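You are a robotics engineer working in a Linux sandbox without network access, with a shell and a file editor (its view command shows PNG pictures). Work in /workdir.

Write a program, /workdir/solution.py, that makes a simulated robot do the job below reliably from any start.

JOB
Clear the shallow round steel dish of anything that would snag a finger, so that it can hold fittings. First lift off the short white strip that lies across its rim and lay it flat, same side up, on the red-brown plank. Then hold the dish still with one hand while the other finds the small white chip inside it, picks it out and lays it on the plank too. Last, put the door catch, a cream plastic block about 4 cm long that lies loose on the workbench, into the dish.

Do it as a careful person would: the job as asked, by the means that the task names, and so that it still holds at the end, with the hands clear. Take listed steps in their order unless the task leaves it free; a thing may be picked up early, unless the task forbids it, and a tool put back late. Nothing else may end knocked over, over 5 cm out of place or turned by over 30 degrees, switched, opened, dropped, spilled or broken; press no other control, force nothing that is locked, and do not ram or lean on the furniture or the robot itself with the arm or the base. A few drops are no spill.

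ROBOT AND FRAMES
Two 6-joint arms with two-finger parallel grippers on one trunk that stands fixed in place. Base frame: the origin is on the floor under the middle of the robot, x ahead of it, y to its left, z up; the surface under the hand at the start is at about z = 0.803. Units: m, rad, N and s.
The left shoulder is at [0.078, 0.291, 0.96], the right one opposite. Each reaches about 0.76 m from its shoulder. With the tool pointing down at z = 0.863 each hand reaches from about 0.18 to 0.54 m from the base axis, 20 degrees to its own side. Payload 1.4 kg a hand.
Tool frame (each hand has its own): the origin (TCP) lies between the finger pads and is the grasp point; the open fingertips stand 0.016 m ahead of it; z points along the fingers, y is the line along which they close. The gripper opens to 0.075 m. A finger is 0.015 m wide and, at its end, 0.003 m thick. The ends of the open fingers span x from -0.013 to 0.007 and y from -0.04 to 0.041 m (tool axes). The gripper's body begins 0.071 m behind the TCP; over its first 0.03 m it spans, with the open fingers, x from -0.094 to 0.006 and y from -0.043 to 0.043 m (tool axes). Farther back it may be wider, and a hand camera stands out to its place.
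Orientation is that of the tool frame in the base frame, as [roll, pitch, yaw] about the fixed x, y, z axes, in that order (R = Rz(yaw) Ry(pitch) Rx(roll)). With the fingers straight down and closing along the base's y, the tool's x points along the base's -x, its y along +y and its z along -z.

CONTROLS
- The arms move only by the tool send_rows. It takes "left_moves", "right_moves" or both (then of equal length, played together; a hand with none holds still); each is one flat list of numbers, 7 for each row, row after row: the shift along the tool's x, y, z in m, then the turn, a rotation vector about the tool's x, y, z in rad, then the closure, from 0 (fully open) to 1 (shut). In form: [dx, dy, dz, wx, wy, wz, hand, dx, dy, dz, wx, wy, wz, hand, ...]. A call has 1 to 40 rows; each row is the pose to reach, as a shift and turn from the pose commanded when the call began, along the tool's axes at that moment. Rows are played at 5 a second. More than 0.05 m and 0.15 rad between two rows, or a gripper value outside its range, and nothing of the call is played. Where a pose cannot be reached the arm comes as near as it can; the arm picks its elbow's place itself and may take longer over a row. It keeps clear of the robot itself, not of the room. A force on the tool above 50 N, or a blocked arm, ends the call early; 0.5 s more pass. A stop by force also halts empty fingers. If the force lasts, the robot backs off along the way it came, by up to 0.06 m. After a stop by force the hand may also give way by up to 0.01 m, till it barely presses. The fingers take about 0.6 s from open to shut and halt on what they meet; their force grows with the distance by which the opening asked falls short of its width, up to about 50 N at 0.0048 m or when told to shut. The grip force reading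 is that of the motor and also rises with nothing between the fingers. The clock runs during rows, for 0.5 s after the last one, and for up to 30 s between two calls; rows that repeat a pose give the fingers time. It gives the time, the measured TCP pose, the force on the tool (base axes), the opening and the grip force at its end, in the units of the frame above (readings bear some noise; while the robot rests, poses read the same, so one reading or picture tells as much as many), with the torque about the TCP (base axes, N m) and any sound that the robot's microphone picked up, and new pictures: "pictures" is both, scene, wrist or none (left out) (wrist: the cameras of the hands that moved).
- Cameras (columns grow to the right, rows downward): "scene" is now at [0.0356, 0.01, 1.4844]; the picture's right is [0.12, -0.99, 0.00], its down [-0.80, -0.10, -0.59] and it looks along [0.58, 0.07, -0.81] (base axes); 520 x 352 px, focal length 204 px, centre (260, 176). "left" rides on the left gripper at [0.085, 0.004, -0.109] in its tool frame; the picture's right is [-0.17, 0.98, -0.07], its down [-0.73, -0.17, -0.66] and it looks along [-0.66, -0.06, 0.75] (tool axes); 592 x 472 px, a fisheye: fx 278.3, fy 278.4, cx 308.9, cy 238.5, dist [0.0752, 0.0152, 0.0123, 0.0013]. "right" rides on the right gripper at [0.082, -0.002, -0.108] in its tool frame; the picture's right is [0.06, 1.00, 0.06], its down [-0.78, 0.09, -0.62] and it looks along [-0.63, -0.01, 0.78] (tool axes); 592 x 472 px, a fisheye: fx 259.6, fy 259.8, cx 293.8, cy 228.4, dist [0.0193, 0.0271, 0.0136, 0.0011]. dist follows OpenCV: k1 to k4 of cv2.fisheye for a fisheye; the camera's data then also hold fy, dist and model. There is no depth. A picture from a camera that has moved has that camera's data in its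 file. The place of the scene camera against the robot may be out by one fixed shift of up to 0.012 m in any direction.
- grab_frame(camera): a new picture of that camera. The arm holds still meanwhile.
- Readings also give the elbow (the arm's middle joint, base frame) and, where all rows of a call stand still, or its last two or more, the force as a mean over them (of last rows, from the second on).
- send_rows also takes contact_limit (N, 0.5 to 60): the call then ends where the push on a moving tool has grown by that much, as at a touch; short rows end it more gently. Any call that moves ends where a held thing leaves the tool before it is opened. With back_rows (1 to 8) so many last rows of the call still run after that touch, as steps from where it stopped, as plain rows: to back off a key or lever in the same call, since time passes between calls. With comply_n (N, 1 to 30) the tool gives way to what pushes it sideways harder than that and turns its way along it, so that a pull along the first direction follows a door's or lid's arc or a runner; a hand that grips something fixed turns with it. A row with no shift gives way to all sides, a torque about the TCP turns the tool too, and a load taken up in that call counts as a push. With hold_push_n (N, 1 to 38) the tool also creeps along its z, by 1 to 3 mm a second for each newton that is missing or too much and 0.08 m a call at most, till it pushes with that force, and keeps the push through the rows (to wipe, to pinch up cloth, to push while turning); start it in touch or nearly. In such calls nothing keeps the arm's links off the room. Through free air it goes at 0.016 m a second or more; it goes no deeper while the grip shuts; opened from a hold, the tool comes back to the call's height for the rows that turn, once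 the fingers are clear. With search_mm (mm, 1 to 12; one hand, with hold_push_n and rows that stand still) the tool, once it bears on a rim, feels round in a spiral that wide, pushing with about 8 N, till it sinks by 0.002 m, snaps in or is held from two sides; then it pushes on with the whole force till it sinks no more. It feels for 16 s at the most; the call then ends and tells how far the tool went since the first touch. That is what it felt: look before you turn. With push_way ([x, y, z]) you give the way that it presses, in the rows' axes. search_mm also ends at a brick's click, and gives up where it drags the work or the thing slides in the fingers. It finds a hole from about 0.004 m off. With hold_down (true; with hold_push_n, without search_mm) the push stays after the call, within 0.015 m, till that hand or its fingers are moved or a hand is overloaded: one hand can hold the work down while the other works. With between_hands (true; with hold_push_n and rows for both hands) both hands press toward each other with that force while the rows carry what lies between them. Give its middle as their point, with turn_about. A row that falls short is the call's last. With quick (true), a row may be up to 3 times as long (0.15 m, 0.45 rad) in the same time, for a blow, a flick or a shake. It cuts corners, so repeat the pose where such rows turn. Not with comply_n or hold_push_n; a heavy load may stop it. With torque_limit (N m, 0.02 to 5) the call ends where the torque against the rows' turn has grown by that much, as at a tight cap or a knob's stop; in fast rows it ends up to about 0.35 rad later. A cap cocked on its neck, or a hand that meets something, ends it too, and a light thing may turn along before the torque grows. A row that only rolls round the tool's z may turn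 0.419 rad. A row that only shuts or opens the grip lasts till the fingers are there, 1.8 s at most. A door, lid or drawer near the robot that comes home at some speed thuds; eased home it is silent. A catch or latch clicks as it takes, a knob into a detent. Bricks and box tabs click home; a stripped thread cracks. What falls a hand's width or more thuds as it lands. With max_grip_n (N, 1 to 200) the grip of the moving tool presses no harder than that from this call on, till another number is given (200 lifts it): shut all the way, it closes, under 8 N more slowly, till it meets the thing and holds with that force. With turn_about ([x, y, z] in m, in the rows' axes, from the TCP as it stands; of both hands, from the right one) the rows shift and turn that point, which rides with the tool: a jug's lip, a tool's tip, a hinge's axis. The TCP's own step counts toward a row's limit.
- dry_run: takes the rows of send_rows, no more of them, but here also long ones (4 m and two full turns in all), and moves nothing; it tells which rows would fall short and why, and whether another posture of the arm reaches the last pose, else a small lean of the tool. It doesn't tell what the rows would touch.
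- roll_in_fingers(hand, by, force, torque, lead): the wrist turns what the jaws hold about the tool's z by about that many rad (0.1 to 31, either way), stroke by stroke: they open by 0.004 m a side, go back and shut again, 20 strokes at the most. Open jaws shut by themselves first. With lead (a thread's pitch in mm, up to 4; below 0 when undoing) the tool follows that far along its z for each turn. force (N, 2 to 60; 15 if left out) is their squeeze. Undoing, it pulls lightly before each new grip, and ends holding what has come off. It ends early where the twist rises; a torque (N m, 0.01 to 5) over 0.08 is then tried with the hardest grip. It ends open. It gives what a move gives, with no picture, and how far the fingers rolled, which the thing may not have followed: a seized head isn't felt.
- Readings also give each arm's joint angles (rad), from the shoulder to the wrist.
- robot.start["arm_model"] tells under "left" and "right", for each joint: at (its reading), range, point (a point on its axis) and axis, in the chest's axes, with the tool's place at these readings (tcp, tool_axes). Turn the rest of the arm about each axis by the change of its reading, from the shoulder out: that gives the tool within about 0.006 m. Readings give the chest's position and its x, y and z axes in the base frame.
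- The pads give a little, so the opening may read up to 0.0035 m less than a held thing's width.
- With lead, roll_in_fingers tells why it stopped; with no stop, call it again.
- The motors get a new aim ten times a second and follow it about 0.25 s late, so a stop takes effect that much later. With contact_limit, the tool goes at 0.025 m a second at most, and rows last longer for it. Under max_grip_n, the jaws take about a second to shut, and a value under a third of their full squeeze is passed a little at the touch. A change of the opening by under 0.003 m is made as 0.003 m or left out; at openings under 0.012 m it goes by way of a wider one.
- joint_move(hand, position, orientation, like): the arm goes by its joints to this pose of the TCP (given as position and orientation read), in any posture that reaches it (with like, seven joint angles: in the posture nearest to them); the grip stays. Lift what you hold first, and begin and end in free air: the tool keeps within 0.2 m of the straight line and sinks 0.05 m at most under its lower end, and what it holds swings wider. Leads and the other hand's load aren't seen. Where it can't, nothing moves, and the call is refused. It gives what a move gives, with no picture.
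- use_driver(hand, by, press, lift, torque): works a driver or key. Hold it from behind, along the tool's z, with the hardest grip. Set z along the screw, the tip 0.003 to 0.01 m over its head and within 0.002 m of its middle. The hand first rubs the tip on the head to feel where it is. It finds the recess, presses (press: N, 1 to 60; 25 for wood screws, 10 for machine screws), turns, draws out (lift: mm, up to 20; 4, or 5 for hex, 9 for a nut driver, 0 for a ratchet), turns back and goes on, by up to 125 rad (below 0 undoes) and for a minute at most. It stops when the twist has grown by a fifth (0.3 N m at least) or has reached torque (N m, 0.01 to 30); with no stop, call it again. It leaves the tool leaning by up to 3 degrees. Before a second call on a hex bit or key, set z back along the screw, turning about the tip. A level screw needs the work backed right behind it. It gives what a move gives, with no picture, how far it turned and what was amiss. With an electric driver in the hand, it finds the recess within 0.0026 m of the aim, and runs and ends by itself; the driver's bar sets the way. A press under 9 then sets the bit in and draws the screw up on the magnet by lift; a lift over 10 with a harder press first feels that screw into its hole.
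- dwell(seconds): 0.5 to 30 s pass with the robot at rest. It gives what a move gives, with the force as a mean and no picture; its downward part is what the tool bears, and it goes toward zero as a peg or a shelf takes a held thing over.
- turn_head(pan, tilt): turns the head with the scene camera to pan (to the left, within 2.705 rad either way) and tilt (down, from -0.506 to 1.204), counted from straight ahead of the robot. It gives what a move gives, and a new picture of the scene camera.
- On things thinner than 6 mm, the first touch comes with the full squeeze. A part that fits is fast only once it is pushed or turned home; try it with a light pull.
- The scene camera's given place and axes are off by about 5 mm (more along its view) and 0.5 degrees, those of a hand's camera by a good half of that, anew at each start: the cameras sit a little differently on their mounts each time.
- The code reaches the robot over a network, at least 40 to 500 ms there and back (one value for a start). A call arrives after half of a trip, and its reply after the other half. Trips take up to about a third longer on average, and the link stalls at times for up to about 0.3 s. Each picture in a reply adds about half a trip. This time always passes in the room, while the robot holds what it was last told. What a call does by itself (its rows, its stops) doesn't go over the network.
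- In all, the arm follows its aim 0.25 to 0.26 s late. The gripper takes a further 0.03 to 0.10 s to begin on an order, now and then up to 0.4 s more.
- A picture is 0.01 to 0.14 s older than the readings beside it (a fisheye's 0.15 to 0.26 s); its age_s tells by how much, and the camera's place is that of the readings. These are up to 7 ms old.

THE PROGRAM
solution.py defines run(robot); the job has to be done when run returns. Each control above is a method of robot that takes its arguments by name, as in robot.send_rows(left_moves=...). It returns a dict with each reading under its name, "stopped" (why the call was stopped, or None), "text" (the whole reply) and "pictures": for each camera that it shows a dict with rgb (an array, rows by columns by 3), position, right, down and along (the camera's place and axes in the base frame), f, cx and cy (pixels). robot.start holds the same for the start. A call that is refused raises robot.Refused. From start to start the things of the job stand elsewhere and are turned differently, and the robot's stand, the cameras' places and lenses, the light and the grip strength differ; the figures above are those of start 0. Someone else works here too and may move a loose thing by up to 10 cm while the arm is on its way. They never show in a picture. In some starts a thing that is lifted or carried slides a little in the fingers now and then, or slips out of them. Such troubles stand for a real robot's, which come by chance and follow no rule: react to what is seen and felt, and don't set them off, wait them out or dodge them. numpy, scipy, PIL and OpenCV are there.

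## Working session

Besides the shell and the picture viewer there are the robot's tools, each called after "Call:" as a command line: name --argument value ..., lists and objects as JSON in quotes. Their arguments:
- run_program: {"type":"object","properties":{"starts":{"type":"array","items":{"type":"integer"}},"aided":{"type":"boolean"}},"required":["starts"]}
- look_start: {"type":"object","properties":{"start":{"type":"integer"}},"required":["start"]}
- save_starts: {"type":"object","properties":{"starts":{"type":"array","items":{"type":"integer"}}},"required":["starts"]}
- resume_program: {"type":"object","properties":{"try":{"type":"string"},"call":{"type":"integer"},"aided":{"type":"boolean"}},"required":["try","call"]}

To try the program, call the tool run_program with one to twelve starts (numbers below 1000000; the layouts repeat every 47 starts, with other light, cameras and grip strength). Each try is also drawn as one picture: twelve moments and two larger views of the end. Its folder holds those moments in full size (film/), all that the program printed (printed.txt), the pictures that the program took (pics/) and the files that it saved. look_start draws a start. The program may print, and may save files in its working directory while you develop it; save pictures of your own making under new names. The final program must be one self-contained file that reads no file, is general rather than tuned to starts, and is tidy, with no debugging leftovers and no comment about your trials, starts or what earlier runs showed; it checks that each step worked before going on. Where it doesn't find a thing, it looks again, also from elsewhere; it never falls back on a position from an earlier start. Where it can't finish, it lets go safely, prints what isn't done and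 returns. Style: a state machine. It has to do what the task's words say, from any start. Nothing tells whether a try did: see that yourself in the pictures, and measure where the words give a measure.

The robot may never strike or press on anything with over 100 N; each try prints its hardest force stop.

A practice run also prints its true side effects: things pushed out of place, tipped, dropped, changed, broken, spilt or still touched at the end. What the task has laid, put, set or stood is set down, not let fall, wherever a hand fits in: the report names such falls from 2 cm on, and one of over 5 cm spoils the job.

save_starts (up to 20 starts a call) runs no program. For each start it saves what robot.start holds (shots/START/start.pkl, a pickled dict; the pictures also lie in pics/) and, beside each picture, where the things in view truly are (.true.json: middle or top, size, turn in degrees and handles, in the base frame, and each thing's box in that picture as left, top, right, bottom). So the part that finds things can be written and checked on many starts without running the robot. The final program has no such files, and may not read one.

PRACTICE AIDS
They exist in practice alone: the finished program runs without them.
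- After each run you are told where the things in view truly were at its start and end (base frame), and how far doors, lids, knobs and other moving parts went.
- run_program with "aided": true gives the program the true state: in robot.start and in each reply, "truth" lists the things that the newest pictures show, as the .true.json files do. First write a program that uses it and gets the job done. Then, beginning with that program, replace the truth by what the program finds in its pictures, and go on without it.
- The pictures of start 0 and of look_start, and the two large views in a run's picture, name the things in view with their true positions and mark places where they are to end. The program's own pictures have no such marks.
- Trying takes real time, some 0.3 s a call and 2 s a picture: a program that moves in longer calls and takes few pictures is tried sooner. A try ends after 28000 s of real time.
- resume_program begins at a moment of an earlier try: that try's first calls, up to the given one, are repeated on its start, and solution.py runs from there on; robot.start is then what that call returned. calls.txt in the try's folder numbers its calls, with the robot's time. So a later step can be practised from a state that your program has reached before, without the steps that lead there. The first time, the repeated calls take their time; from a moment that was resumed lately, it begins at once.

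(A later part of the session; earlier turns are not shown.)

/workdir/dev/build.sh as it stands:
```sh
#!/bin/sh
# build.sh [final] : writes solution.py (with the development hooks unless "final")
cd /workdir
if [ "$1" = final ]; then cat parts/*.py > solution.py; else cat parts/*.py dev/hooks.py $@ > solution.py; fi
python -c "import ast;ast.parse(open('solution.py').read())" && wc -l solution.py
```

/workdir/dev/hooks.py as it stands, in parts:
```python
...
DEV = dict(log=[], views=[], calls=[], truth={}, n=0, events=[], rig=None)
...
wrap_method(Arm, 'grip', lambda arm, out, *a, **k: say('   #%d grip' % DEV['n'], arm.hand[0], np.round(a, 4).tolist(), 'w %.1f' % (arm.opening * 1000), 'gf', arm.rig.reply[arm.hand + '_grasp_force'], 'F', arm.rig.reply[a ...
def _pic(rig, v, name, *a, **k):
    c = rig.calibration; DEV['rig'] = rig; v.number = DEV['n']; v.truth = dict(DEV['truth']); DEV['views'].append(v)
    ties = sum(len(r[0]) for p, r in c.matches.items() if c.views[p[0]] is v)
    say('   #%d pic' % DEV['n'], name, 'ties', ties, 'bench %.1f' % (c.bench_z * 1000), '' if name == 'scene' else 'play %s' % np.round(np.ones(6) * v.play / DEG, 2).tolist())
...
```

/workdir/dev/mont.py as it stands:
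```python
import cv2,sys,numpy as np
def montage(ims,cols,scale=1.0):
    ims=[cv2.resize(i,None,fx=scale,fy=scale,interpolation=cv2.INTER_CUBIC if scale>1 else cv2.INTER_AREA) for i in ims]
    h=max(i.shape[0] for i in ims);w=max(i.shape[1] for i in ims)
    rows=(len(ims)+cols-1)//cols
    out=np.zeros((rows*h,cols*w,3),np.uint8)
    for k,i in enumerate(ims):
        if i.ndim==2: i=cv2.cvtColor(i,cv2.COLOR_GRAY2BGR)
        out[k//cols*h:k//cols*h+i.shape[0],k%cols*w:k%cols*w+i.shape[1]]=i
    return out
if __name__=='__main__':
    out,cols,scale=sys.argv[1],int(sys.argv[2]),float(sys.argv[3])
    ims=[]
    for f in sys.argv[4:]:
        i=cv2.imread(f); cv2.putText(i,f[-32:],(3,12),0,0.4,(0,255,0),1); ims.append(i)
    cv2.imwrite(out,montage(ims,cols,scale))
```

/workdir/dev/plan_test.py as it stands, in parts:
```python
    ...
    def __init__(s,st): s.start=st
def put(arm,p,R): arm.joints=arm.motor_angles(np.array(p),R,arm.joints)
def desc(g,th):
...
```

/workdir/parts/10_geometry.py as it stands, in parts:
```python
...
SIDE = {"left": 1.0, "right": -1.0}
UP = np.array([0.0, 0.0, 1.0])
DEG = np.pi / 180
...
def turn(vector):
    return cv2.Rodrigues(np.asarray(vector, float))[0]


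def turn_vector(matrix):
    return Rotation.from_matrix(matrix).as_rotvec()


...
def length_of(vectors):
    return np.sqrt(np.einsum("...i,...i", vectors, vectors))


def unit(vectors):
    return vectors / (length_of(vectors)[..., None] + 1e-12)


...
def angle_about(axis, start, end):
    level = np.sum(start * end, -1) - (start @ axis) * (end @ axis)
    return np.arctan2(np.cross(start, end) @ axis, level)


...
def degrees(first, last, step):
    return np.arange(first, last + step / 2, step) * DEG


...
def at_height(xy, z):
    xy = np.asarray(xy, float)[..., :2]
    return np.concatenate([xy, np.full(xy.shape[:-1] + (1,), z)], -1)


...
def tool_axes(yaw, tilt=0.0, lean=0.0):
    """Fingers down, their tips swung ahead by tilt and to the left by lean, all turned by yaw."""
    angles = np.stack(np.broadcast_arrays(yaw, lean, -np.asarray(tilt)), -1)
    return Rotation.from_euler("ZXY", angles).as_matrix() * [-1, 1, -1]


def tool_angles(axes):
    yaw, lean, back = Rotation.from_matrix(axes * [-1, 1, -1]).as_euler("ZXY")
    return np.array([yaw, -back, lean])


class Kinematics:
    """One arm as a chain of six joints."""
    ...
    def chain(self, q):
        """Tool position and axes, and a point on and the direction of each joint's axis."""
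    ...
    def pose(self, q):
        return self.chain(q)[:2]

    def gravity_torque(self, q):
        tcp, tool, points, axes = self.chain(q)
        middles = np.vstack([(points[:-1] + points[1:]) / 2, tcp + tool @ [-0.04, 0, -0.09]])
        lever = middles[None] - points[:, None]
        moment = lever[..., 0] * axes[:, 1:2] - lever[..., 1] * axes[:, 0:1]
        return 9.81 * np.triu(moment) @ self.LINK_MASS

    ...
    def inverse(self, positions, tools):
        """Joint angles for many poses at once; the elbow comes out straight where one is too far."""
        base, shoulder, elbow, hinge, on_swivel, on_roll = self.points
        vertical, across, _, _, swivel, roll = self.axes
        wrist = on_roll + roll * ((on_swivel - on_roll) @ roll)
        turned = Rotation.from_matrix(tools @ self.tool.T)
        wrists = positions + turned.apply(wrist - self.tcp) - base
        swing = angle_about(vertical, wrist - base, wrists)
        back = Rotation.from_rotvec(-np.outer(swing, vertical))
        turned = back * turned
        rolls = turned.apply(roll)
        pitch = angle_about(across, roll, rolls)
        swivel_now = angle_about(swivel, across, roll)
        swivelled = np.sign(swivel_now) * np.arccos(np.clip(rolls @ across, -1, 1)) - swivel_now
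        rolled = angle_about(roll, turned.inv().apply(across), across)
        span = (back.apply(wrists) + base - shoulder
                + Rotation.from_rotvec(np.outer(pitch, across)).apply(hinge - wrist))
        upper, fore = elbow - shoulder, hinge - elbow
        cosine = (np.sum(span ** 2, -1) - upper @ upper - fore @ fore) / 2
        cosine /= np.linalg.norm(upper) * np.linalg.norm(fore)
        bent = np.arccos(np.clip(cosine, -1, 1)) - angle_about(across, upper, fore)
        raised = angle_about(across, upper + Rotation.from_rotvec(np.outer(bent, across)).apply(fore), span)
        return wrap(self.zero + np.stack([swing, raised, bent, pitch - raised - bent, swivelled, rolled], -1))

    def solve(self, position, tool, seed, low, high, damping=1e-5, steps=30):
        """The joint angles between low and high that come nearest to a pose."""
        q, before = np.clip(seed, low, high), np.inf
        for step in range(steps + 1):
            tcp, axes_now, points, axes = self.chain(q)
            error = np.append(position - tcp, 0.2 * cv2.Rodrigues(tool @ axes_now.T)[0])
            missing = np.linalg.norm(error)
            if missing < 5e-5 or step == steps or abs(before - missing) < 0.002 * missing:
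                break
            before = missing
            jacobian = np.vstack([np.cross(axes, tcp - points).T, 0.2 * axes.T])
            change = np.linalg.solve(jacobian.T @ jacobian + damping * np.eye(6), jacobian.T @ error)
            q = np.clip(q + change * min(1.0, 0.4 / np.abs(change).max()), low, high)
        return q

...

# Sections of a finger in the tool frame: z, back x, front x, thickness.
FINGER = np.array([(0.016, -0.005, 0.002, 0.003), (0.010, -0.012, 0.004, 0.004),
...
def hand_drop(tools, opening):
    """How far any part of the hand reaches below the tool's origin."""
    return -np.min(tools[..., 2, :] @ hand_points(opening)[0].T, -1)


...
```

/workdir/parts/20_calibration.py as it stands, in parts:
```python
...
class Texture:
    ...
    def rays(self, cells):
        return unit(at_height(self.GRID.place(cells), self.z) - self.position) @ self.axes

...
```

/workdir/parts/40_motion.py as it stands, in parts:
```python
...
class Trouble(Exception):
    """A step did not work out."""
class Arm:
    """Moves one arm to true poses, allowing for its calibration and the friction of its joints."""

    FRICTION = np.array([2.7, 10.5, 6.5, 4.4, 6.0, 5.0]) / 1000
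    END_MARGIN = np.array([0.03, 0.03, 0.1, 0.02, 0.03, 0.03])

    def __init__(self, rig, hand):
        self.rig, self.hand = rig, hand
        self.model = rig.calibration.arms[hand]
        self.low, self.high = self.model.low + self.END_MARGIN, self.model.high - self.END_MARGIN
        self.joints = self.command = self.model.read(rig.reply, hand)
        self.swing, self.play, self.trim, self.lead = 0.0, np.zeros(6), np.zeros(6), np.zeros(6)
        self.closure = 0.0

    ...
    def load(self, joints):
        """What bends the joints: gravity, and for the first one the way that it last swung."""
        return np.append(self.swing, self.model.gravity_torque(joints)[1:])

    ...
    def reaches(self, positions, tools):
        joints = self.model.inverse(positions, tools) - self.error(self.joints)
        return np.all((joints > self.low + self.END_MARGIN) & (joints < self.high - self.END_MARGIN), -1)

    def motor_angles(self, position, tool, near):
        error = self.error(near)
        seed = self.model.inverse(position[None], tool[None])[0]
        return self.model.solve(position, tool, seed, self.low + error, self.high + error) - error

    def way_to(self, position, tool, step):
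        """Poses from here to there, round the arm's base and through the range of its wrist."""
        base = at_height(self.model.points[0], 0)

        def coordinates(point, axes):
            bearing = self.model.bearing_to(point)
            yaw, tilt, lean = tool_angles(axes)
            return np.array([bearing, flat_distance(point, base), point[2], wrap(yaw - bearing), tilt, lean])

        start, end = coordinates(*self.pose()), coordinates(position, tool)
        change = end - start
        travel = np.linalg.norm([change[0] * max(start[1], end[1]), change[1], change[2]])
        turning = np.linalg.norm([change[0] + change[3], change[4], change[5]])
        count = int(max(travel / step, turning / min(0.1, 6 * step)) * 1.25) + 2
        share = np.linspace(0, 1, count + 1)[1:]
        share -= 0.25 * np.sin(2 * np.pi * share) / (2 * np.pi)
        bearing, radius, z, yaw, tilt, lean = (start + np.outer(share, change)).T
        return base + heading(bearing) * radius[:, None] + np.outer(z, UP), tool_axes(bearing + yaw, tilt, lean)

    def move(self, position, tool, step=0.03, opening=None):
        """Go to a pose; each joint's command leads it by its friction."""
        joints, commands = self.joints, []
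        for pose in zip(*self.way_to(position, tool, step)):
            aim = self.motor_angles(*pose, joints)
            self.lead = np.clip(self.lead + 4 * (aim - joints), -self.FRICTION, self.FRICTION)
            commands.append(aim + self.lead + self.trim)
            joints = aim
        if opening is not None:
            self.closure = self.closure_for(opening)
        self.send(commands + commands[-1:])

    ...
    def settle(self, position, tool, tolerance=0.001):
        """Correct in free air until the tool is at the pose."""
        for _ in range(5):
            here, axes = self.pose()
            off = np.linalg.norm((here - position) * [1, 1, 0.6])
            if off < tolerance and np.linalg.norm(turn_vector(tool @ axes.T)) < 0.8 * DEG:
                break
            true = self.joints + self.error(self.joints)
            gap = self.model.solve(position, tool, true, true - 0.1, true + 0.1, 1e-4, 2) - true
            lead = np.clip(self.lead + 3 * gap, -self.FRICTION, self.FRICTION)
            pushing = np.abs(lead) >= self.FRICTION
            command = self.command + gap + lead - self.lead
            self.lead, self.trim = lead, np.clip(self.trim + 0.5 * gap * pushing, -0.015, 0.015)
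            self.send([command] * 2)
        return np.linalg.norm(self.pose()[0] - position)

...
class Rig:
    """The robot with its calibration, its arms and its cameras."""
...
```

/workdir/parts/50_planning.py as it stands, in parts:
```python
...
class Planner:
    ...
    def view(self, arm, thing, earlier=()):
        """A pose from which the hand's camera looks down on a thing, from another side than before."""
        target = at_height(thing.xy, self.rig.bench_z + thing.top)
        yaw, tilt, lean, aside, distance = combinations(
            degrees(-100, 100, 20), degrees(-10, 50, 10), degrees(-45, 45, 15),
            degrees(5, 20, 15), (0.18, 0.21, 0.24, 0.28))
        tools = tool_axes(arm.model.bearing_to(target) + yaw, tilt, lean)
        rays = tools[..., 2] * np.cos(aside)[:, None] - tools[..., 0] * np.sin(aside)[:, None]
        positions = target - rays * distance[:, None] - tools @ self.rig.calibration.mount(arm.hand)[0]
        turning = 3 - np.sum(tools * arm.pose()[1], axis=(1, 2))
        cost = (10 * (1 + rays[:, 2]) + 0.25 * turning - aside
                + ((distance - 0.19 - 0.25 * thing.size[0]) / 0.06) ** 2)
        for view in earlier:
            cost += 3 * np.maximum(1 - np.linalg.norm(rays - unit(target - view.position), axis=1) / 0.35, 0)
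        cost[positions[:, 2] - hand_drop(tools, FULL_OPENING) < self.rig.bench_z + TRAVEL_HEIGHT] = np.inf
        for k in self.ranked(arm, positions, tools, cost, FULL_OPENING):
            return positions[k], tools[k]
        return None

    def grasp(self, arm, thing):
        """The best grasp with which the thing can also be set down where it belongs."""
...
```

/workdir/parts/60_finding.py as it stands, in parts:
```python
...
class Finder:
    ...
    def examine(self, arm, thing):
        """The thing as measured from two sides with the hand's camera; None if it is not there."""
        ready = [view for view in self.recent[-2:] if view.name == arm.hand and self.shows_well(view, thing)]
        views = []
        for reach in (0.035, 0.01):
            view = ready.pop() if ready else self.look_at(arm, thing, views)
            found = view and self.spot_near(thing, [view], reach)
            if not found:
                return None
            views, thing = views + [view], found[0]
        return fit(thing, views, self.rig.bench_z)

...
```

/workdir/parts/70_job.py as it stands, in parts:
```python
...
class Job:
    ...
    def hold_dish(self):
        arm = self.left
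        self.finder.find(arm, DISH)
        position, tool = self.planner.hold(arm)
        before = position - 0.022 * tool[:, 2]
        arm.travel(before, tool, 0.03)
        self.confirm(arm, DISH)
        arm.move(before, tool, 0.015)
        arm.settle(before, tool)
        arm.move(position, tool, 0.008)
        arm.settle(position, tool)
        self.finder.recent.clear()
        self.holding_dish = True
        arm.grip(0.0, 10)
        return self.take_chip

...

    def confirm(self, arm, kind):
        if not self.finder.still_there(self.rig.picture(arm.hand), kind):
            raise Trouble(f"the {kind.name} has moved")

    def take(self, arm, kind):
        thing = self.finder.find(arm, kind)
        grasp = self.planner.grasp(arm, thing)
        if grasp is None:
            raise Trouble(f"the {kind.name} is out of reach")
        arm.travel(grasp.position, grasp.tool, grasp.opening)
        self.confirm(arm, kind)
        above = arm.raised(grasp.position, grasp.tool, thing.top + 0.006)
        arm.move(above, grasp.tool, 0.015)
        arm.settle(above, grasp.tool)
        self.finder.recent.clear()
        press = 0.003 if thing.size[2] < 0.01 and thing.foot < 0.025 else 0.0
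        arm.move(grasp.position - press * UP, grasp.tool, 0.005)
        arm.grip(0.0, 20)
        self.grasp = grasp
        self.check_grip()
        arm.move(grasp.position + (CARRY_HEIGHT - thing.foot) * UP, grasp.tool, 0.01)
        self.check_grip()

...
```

View /workdir/runs/006_start1/film.png

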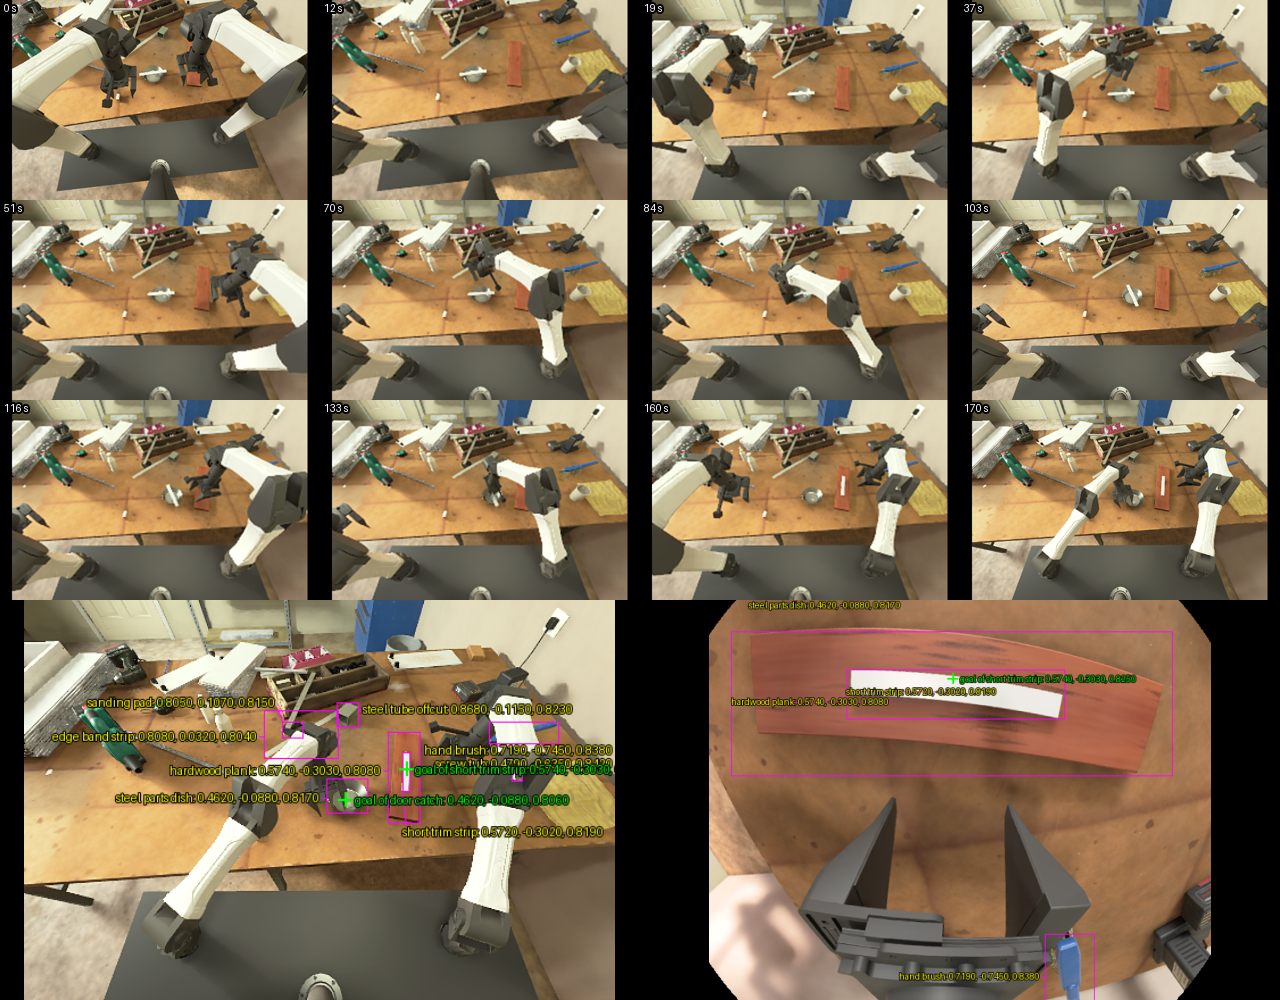

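```bash
cd /workdir/dev && cat > t11.py <<'EOF'
from lib import *
D=pickle.load(open('../runs/006_start1/dev.pkl','rb'));C=D['calls']
for n,h in ((41,'right'),(81,'left')):
    prev=[c[2] for c in C[:n-1] if h+'_position' in c[2]][-1]
    p=np.array(prev[h+'_position']);R=Rotation.from_euler('xyz',prev[h+'_orientation']).as_matrix()
    rows=np.reshape(C[n-1][1][h+'_moves'],(-1,7));print(n,len(rows),prev[h+'_joint angles'])
    for r in rows[::2]: print((p+R@r[:3])*1000,tool_angles(R@turn(r[3:6]))/DEG)
    print(C[n-1][2]['text'][:1500])
st=pickle.load(open('/workdir/shots/1/start.pkl','rb'));K=Kinematics(st,'right');print(K.low,K.high)
EOF
python t11.py
```

```text
41 40 [0.853, 0.834, 0.0, 0.941, 1.166, 1.881, -1.114]
[451.88  10.26 927.31] [109.15 -10.58 -17.38]
[453.07   8.47 927.17] [102.49 -10.33 -16.31]
[448.24   3.02 899.99] [ 97.78 -11.82 -12.7 ]
[445.64  -1.52 893.46] [ 92.17 -10.85 -12.69]
[435.27 -14.83 835.66] [ 85.13 -14.21  -8.78]
[418.35 -32.71 773.57] [ 81.74 -19.81  -4.4 ]
[407.1  -45.48 746.86] [ 73.11 -21.27  -3.73]
[396.78 -56.19 726.39] [ 63.72 -22.28  -3.49]
[400.81 -53.73 738.55] [ 53.34 -19.03  -4.37]
[391.69 -61.66 720.22] [ 42.81 -20.47  -3.79]
[390.14 -63.08 716.85] [ 31.79 -20.36  -3.5 ]
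[397.9  -58.34 729.4 ] [ 20.49 -18.61  -2.85]
[396.28 -60.1  721.03] [  9.48 -20.41  -3.19]
[409.07 -54.03 738.28] [ -1.47 -19.17  -2.64]
[425.89 -47.2  763.67] [-11.97 -17.48  -1.57]
[448.47 -38.28 813.2 ] [-19.42 -13.72   2.03]
[468.12 -31.92 874.24] [-26.24 -10.     7.09]
[480.43 -30.18 914.7 ] [-34.88  -9.1   10.08]
[482.54 -32.87 929.87] [-42.93  -8.82  12.59]
[484.87 -36.93 929.06] [-50.48  -8.51  13.85]
time_s: 93.0
left_position: [0.1789, 0.504, 0.9994]
left_orientation: [-3.117, 0.208, -2.126]
left_ft_force: [2.1, 1.6, 0.5]
left_wrist_torque: [0.06, -0.02, 0.06]
left_grip_width: 0.075
left_grasp_force: 0.1
left_joint angles: [-1.059, -0.159, 0.0, 1.878, 1.215, 1.536, -0.042]
left_elbow: [0.0491, 0.2809, 1.2211]
right_position: [0.4825, -0.036, 0.9205]
right_orientation: [2.902, -0.145, 2.239]
right_ft_force: [7.8, 3.7, 1.3]
right_wrist_torque: [0.0, 0.02, 0.04]
right_grip_width: 0.075
right_grasp_force: 0.1
right_joint angles: [0.408, 0.777, 0.0, 1.042, 1.126, 1.374, 1.347]
right_elbow: [0.248, -0.2191, 1.1481]
right joints allow a turn about the tool's z of: [0.698, -3.491]
chest position: [-0.0001, 0.0, 0.96]
chest axes: [[1.0, 0.0, 0.0], [0.0, 1.0, 0.0], [0.0, 0.0, 1.0]]
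head pan, tilt: [-0.002, 1.002]
81 40 [0.562, 0.916, 0.0, 0.75, 1.162, 1.379, 1.628]
[488.   -55.95 941.73] [ 57.84 -11.7  -17.04]
[476.49 -50.28 920.93] [ 52.99 -11.86 -12.17]
[453.28 -37.57 909.83] [ 48.18 -12.91  -6.62]
[435.33 -31.42 853.38] [ 41.13 -15.12  -1.07]
[416.2  -20.06 788.96] [ 37.51 -18.09   5.42]
[399.95 -11.36 759.7 ] [ 29.85 -20.57   6.42]
[384.79  -0.56 734.72] [ 21.45 -22.3    6.88]
[375.35   5.12 725.93] [ 12.68 -23.14   5.21]
[360.22  15.87 704.93] [  3.2  -24.97   4.82]
[347.85  26.18 688.75] [ -6.81 -26.34   4.  ]
[339.03  35.34 677.19] [-17.26 -27.25   2.94]
[334.42  42.4  670.39] [-28.03 -27.71   1.78]
[334.7   46.01 669.25] [-38.97 -27.61   0.59]
[343.14  41.81 680.33] [-49.96 -25.94  -0.4 ]
[350.91  37.22 689.84] [-60.79 -24.99  -1.16]
[361.21  28.51 704.91] [-71.33 -23.61  -1.66]
[373.19  16.04 726.19] [-81.44 -21.77  -1.73]
[376.49  12.51 726.21] [-90.84 -22.46  -3.69]
[391.29  -6.92 762.67] [-99.87 -19.24  -2.37]
[404.9  -26.08 811.35] [-106.18  -15.52    1.06]
time_s: 169.8
left_position: [0.4213, -0.0446, 0.8326]
left_orientation: [-2.866, -0.307, -2.962]
left_ft_force: [-3.9, 3.1, 2.5]
left_wrist_torque: [0.03, 0.04, 0.04]
left_grip_width: 0.0748
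left_grasp_force: 0.0
left_joint angles: [0.571, 1.328, 0.0, 0.393, 1.45, 1.162, 0.787]
left_elbow: [0.292, 0.1509, 1.0229]
right_position: [0.56, -0.3837, 0.8846]
right_orientation: [3.117, -0.122, 1.37]
right_ft_force: [-0.6, -0.1, 0.4]
right_wrist_torque: [0.03, 0.01, 0.04]
right_grip_width: 0.075
right_grasp_force: 0.1
right_joint angles: [-0.291, 1.094, 0.0, 0.569, 1.466, 1.447, 1.482]
right_elbow: [0.304, -0.3729, 1.0809]
left joints allow a turn about the tool's z of: [0.0, -1.222]
chest position: [-0.0001, 0.0, 0.96]
chest axes: [[1.0, 0.0, 0.0], [0.0, 1.0, 0.0], [0.0, 0.0, 1.0]]
head pan, tilt: [-0.002, 1.002]
stops so far: 1, the hardest at 62 N
stopped in row 18 (left hand): the force on the tool passed its limit at 62 N (the readings are from after the stop); the commanded pose is now the measured one
[-2.58 -1.54  0.34 -1.54  0.03 -2.06] [3.02 2.06 3.05 1.54 3.11 2.06]
```

```bash
cd /workdir && python - <<'EOF'
p='parts/10_geometry.py';s=open(p).read()
s=s.replace('''"""Joint angles for many poses at once; the elbow comes out straight where one is too far."""''','''"""Joint angles for many poses at once; one that is too far is drawn in at its own height."""''')
s=s.replace('''        raised = angle_about(across, upper + Rotation.from_rotvec(np.outer(bent, across)).apply(fore), span)
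''','''        bent = np.maximum(bent, self.low[2] + 0.05 - self.zero[2])
        reach = upper + Rotation.from_rotvec(np.outer(bent, across)).apply(fore)
        level = np.sqrt(np.maximum(length_of(reach) ** 2 - span[:, 2] ** 2, 0))
        raised = angle_about(across, reach, unit(at_height(span, 0)) * level[:, None] + span * UP)
''')
a=s.index("    def solve(self, position");b=s.index("# Sections of a finger")
s=s[:a]+'''    def correction(self, q, position, tool, damping):
        """The small change of the joints that brings the tool toward a pose close by."""
        tcp, axes_now, points, axes = self.chain(q)
        error = np.append(position - tcp, 0.2 * turn_vector(tool @ axes_now.T))
        jacobian = np.vstack([np.cross(axes, tcp - points).T, 0.2 * axes.T])
        return np.linalg.solve(jacobian.T @ jacobian + damping * np.eye(6), jacobian.T @ error)

    def read(self, reply, hand):
        """The motors' angles; the pose reading is finer than theirs, so it polishes them."""
        tool = Rotation.from_euler("xyz", reply[hand + "_orientation"]).as_matrix()
        q = np.array(reply[hand + "_joint angles"])[self.USED]
        return q + self.correction(q, np.array(reply[hand + "_position"]), tool, 0.001)


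'''+s[b:]
open(p,'w').write(s)

p='parts/40_motion.py';s=open(p).read()
a=s.index("    def motor_angles");b=s.index("    def way_to")
s=s[:a]+s[b:]
s=s.replace('''        for pose in zip(*self.way_to(position, tool, step)):
            aim = self.motor_angles(*pose, joints)
''','''        positions, tools = self.way_to(position, tool, step)
        for wanted, true in zip(positions, self.model.inverse(positions, tools)):
            error = self.error(true)
            aim = np.clip(true - error, self.model.low + 0.02, self.model.high - 0.02)
            if self.model.pose(aim + error)[0][2] < wanted[2] - 0.008:
                raise Trouble(f"the {self.hand} arm has no level way to its next pose")
''')
s=s.replace('''    END_MARGIN = np.array([0.03, 0.03, 0.1, 0.02, 0.03, 0.03])
''','''    END_MARGIN = np.array([0.06, 0.06, 0.2, 0.05, 0.06, 0.08])
''')
s=s.replace('''np.all((joints > self.low + self.END_MARGIN) & (joints < self.high - self.END_MARGIN), -1)''','''np.all((joints > self.low) & (joints < self.high), -1)''')
s=s.replace('''            true = self.joints + self.error(self.joints)
            gap = self.model.solve(position, tool, true, true - 0.1, true + 0.1, 1e-4, 2) - true
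''','''            gap = self.model.correction(self.joints + self.error(self.joints), position, tool, 1e-4)
''')
open(p,'w').write(s)

p='parts/50_planning.py';s=open(p).read()
s=s.replace('''        turning = 3 - np.sum(tools * arm.pose()[1], axis=(1, 2))
        cost = (10 * (1 + rays[:, 2]) + 0.25 * turning - aside
''','''        turning = length_of(arm.model.inverse(positions, tools) - arm.joints)
        cost = (8 * (1 + rays[:, 2]) + 0.5 * turning ** 2 - aside
''').replace("degrees(-100, 100, 20), degrees(-10, 50, 10)","degrees(-100, 100, 20), degrees(0, 50, 10)")
open(p,'w').write(s)

p='parts/60_finding.py';s=open(p).read()
s=s.replace('''            if not found:
                return None
''','''            if not found:
                del self.recent[:-1]
                return None
''')
open(p,'w').write(s)
p='parts/70_job.py';s=open(p).read()
s=s.replace('''    def confirm(self, arm, kind):
''','''    def confirm(self, arm, kind):
        self.finder.recent.clear()
''').replace('''        arm.settle(above, grasp.tool)
        self.finder.recent.clear()
''','''        arm.settle(above, grasp.tool)
''').replace('''        arm.settle(position, tool)
        self.finder.recent.clear()
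''','''        arm.settle(position, tool)
''')
open(p,'w').write(s)
p='dev/plan_test.py';s=open(p).read()
s=s.replace("arm.joints=arm.motor_angles(np.array(p),R,arm.joints)","q=arm.model.inverse(np.array(p)[None],R[None])[0];arm.joints=q-arm.error(q)")
open(p,'w').write(s)
p='dev/hooks.py';s=open(p).read()
s=s.replace("def _pic(","""_send = Arm.send
def send(arm, commands, **k):
    before = (arm.joints, arm.command)
    try: _send(arm, commands, **k)
    finally: DEV['events'].append(('send', DEV['n'], arm.hand, *before, np.array(commands), arm.joints, arm.model.gravity_torque(arm.joints)))
Arm.send = send
def _pic(""")
open(p,'w').write(s)
EOF
cat > dev/t12.py <<'EOF'
from lib import *
st=pickle.load(open('/workdir/shots/1/start.pkl','rb'))
class Fake: start=st
rig=Rig(Fake());rng=np.random.default_rng(0)
for arm in rig.arms.values():
    N=3000;pos=np.c_[rng.uniform(.28,.66,N),SIDE[arm.hand]*rng.uniform(-.12,.45,N),rng.uniform(.88,.99,N)]
    tools=tool_axes(rng.uniform(-3,3,N),rng.uniform(0,.9,N),rng.uniform(-.8,.8,N));ok=arm.reaches(pos,tools);pos,tools=pos[ok],tools[ok]
    out=[];bad=0
    def send(c,**k):
        P=[arm.model.pose(q+arm.error(q)) for q in c];low=[p[2]-hand_drop(R,.075) for p,R in P]
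        out.append((min(low[0],low[-1])-min(low),np.abs(np.diff(c,axis=0)).max(),len(c)));arm.joints=arm.command=c[-1]-arm.lead
    arm.send=send
    for p,R in list(zip(pos,tools))[:150]:
        try: arm.move(p,R)
        except Trouble: bad+=1;print(arm.pose()[0],tool_angles(arm.pose()[1])/DEG,p,tool_angles(R)/DEG);continue
        assert np.linalg.norm(arm.pose()[0]-p)<5e-4,arm.pose()[0]-p
    print(ok.sum(),bad,np.max(out,0)*[1000,1,1])
EOF
cd dev && timeout 500 python t12.py && ./build.sh
```

```text
1058 0 [ 5.29  0.23 57.  ]
[0.44 0.07 0.94] [ 79.91   0.35 -42.56] [ 0.44 -0.28  0.92] [-60.97   7.75  -8.81]
[ 0.31 -0.23  0.91] [135.61   9.82  17.16] [ 0.41 -0.06  0.91] [63.82 25.36 35.91]
1092 2 [ 7.54  0.28 48.  ]
1487 solution.py
```

```bash
cd /workdir && sed -i 's/if self.model.pose(aim + error)\[0\]\[2\] < wanted\[2\] - 0.008:/if self.model.pose(aim + error)[0][2] < min(wanted[2] - 0.008, self.rig.bench_z + 0.085):/' parts/40_motion.py && cd dev && timeout 500 python t12.py && ./build.sh
```

```text
1058 0 [ 5.29  0.23 57.  ]
1092 0 [ 7.74  0.28 48.  ]
1487 solution.py
```

Call:
run_program --starts '[1,7]' --aided true

```text
start 1: the program ran to its end; ended at 175 s after 92 calls; force stops 0; side effects: chip is still touched; dish is still touched; picture: runs/007_start1/film.png
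truly, at the start (base frame, m): short trim strip middle [0.489, -0.009, 0.837], turned 94.0 degrees; hardwood plank middle [0.574, -0.303, 0.808], turned -13.0 degrees; steel parts dish middle [0.489, -0.009, 0.817], turned 94.0 degrees; plastic chip middle [0.491, -0.032, 0.805], turned 94.0 degrees; door catch middle [0.354, 0.211, 0.809], turned -95.0 degrees
truly, at the end (base frame, m): short trim strip middle [0.574, -0.302, 0.819], turned -13.0 degrees; hardwood plank middle [0.574, -0.303, 0.808], turned -13.0 degrees; steel parts dish middle [0.493, -0.009, 0.817], turned 96.0 degrees; plastic chip middle [0.508, -0.034, 0.805], turned 101.0 degrees; door catch middle [0.354, 0.211, 0.809], turned -95.0 degrees; edge band strip middle [0.808, 0.032, 0.804], turned 131.0 degrees; sanding pad middle [0.805, 0.107, 0.815], turned 94.0 degrees; steel tube offcut middle [0.868, -0.115, 0.823], turned 144.0 degrees; refill bottle middle [0.743, 0.347, 0.873], turned -167.0 degrees; bottle cap middle [0.743, 0.347, 0.943], turned -167.0 degrees; steel rule middle [0.91, 0.069, 0.872], turned 166.0 degrees
take_chip: the chip is not in the fingers

start 7: the program ran to its end; ended at 199 s after 104 calls; force stops 0; side effects: dish is still touched; picture: runs/007_start7/film.png
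truly, at the start (base frame, m): short trim strip middle [0.619, 0.057, 0.833], turned 93.0 degrees; hardwood plank middle [0.533, -0.237, 0.804], turned -142.0 degrees; steel parts dish middle [0.619, 0.057, 0.813], turned 93.0 degrees; plastic chip middle [0.62, 0.034, 0.801], turned 93.0 degrees; door catch middle [0.476, 0.211, 0.807], turned 113.0 degrees
truly, at the end (base frame, m): short trim strip middle [0.512, -0.252, 0.815], turned 40.0 degrees; hardwood plank middle [0.533, -0.237, 0.804], turned -142.0 degrees; steel parts dish middle [0.62, 0.054, 0.814], turned 97.0 degrees; plastic chip middle [0.583, -0.186, 0.817], turned 170.0 degrees; door catch middle [0.476, 0.211, 0.807], turned 113.0 degrees; refill bottle middle [0.784, 0.399, 0.869], turned -162.0 degrees; edge band strip middle [0.937, 0.092, 0.8], turned 131.0 degrees; sanding pad middle [0.936, 0.167, 0.811], turned 93.0 degrees; bottle cap middle [0.784, 0.399, 0.939], turned -162.0 degrees; screw tub middle [0.679, -0.554, 0.838], turned 66.0 degrees; steel tube offcut middle [0.996, -0.056, 0.838], turned 94.0 degrees; steel rule middle [1.041, 0.128, 0.868], turned 165.0 degrees
lay_chip: stopped in row 16 (right hand): the held thing left the tool; the commanded pose is now the measured one
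```

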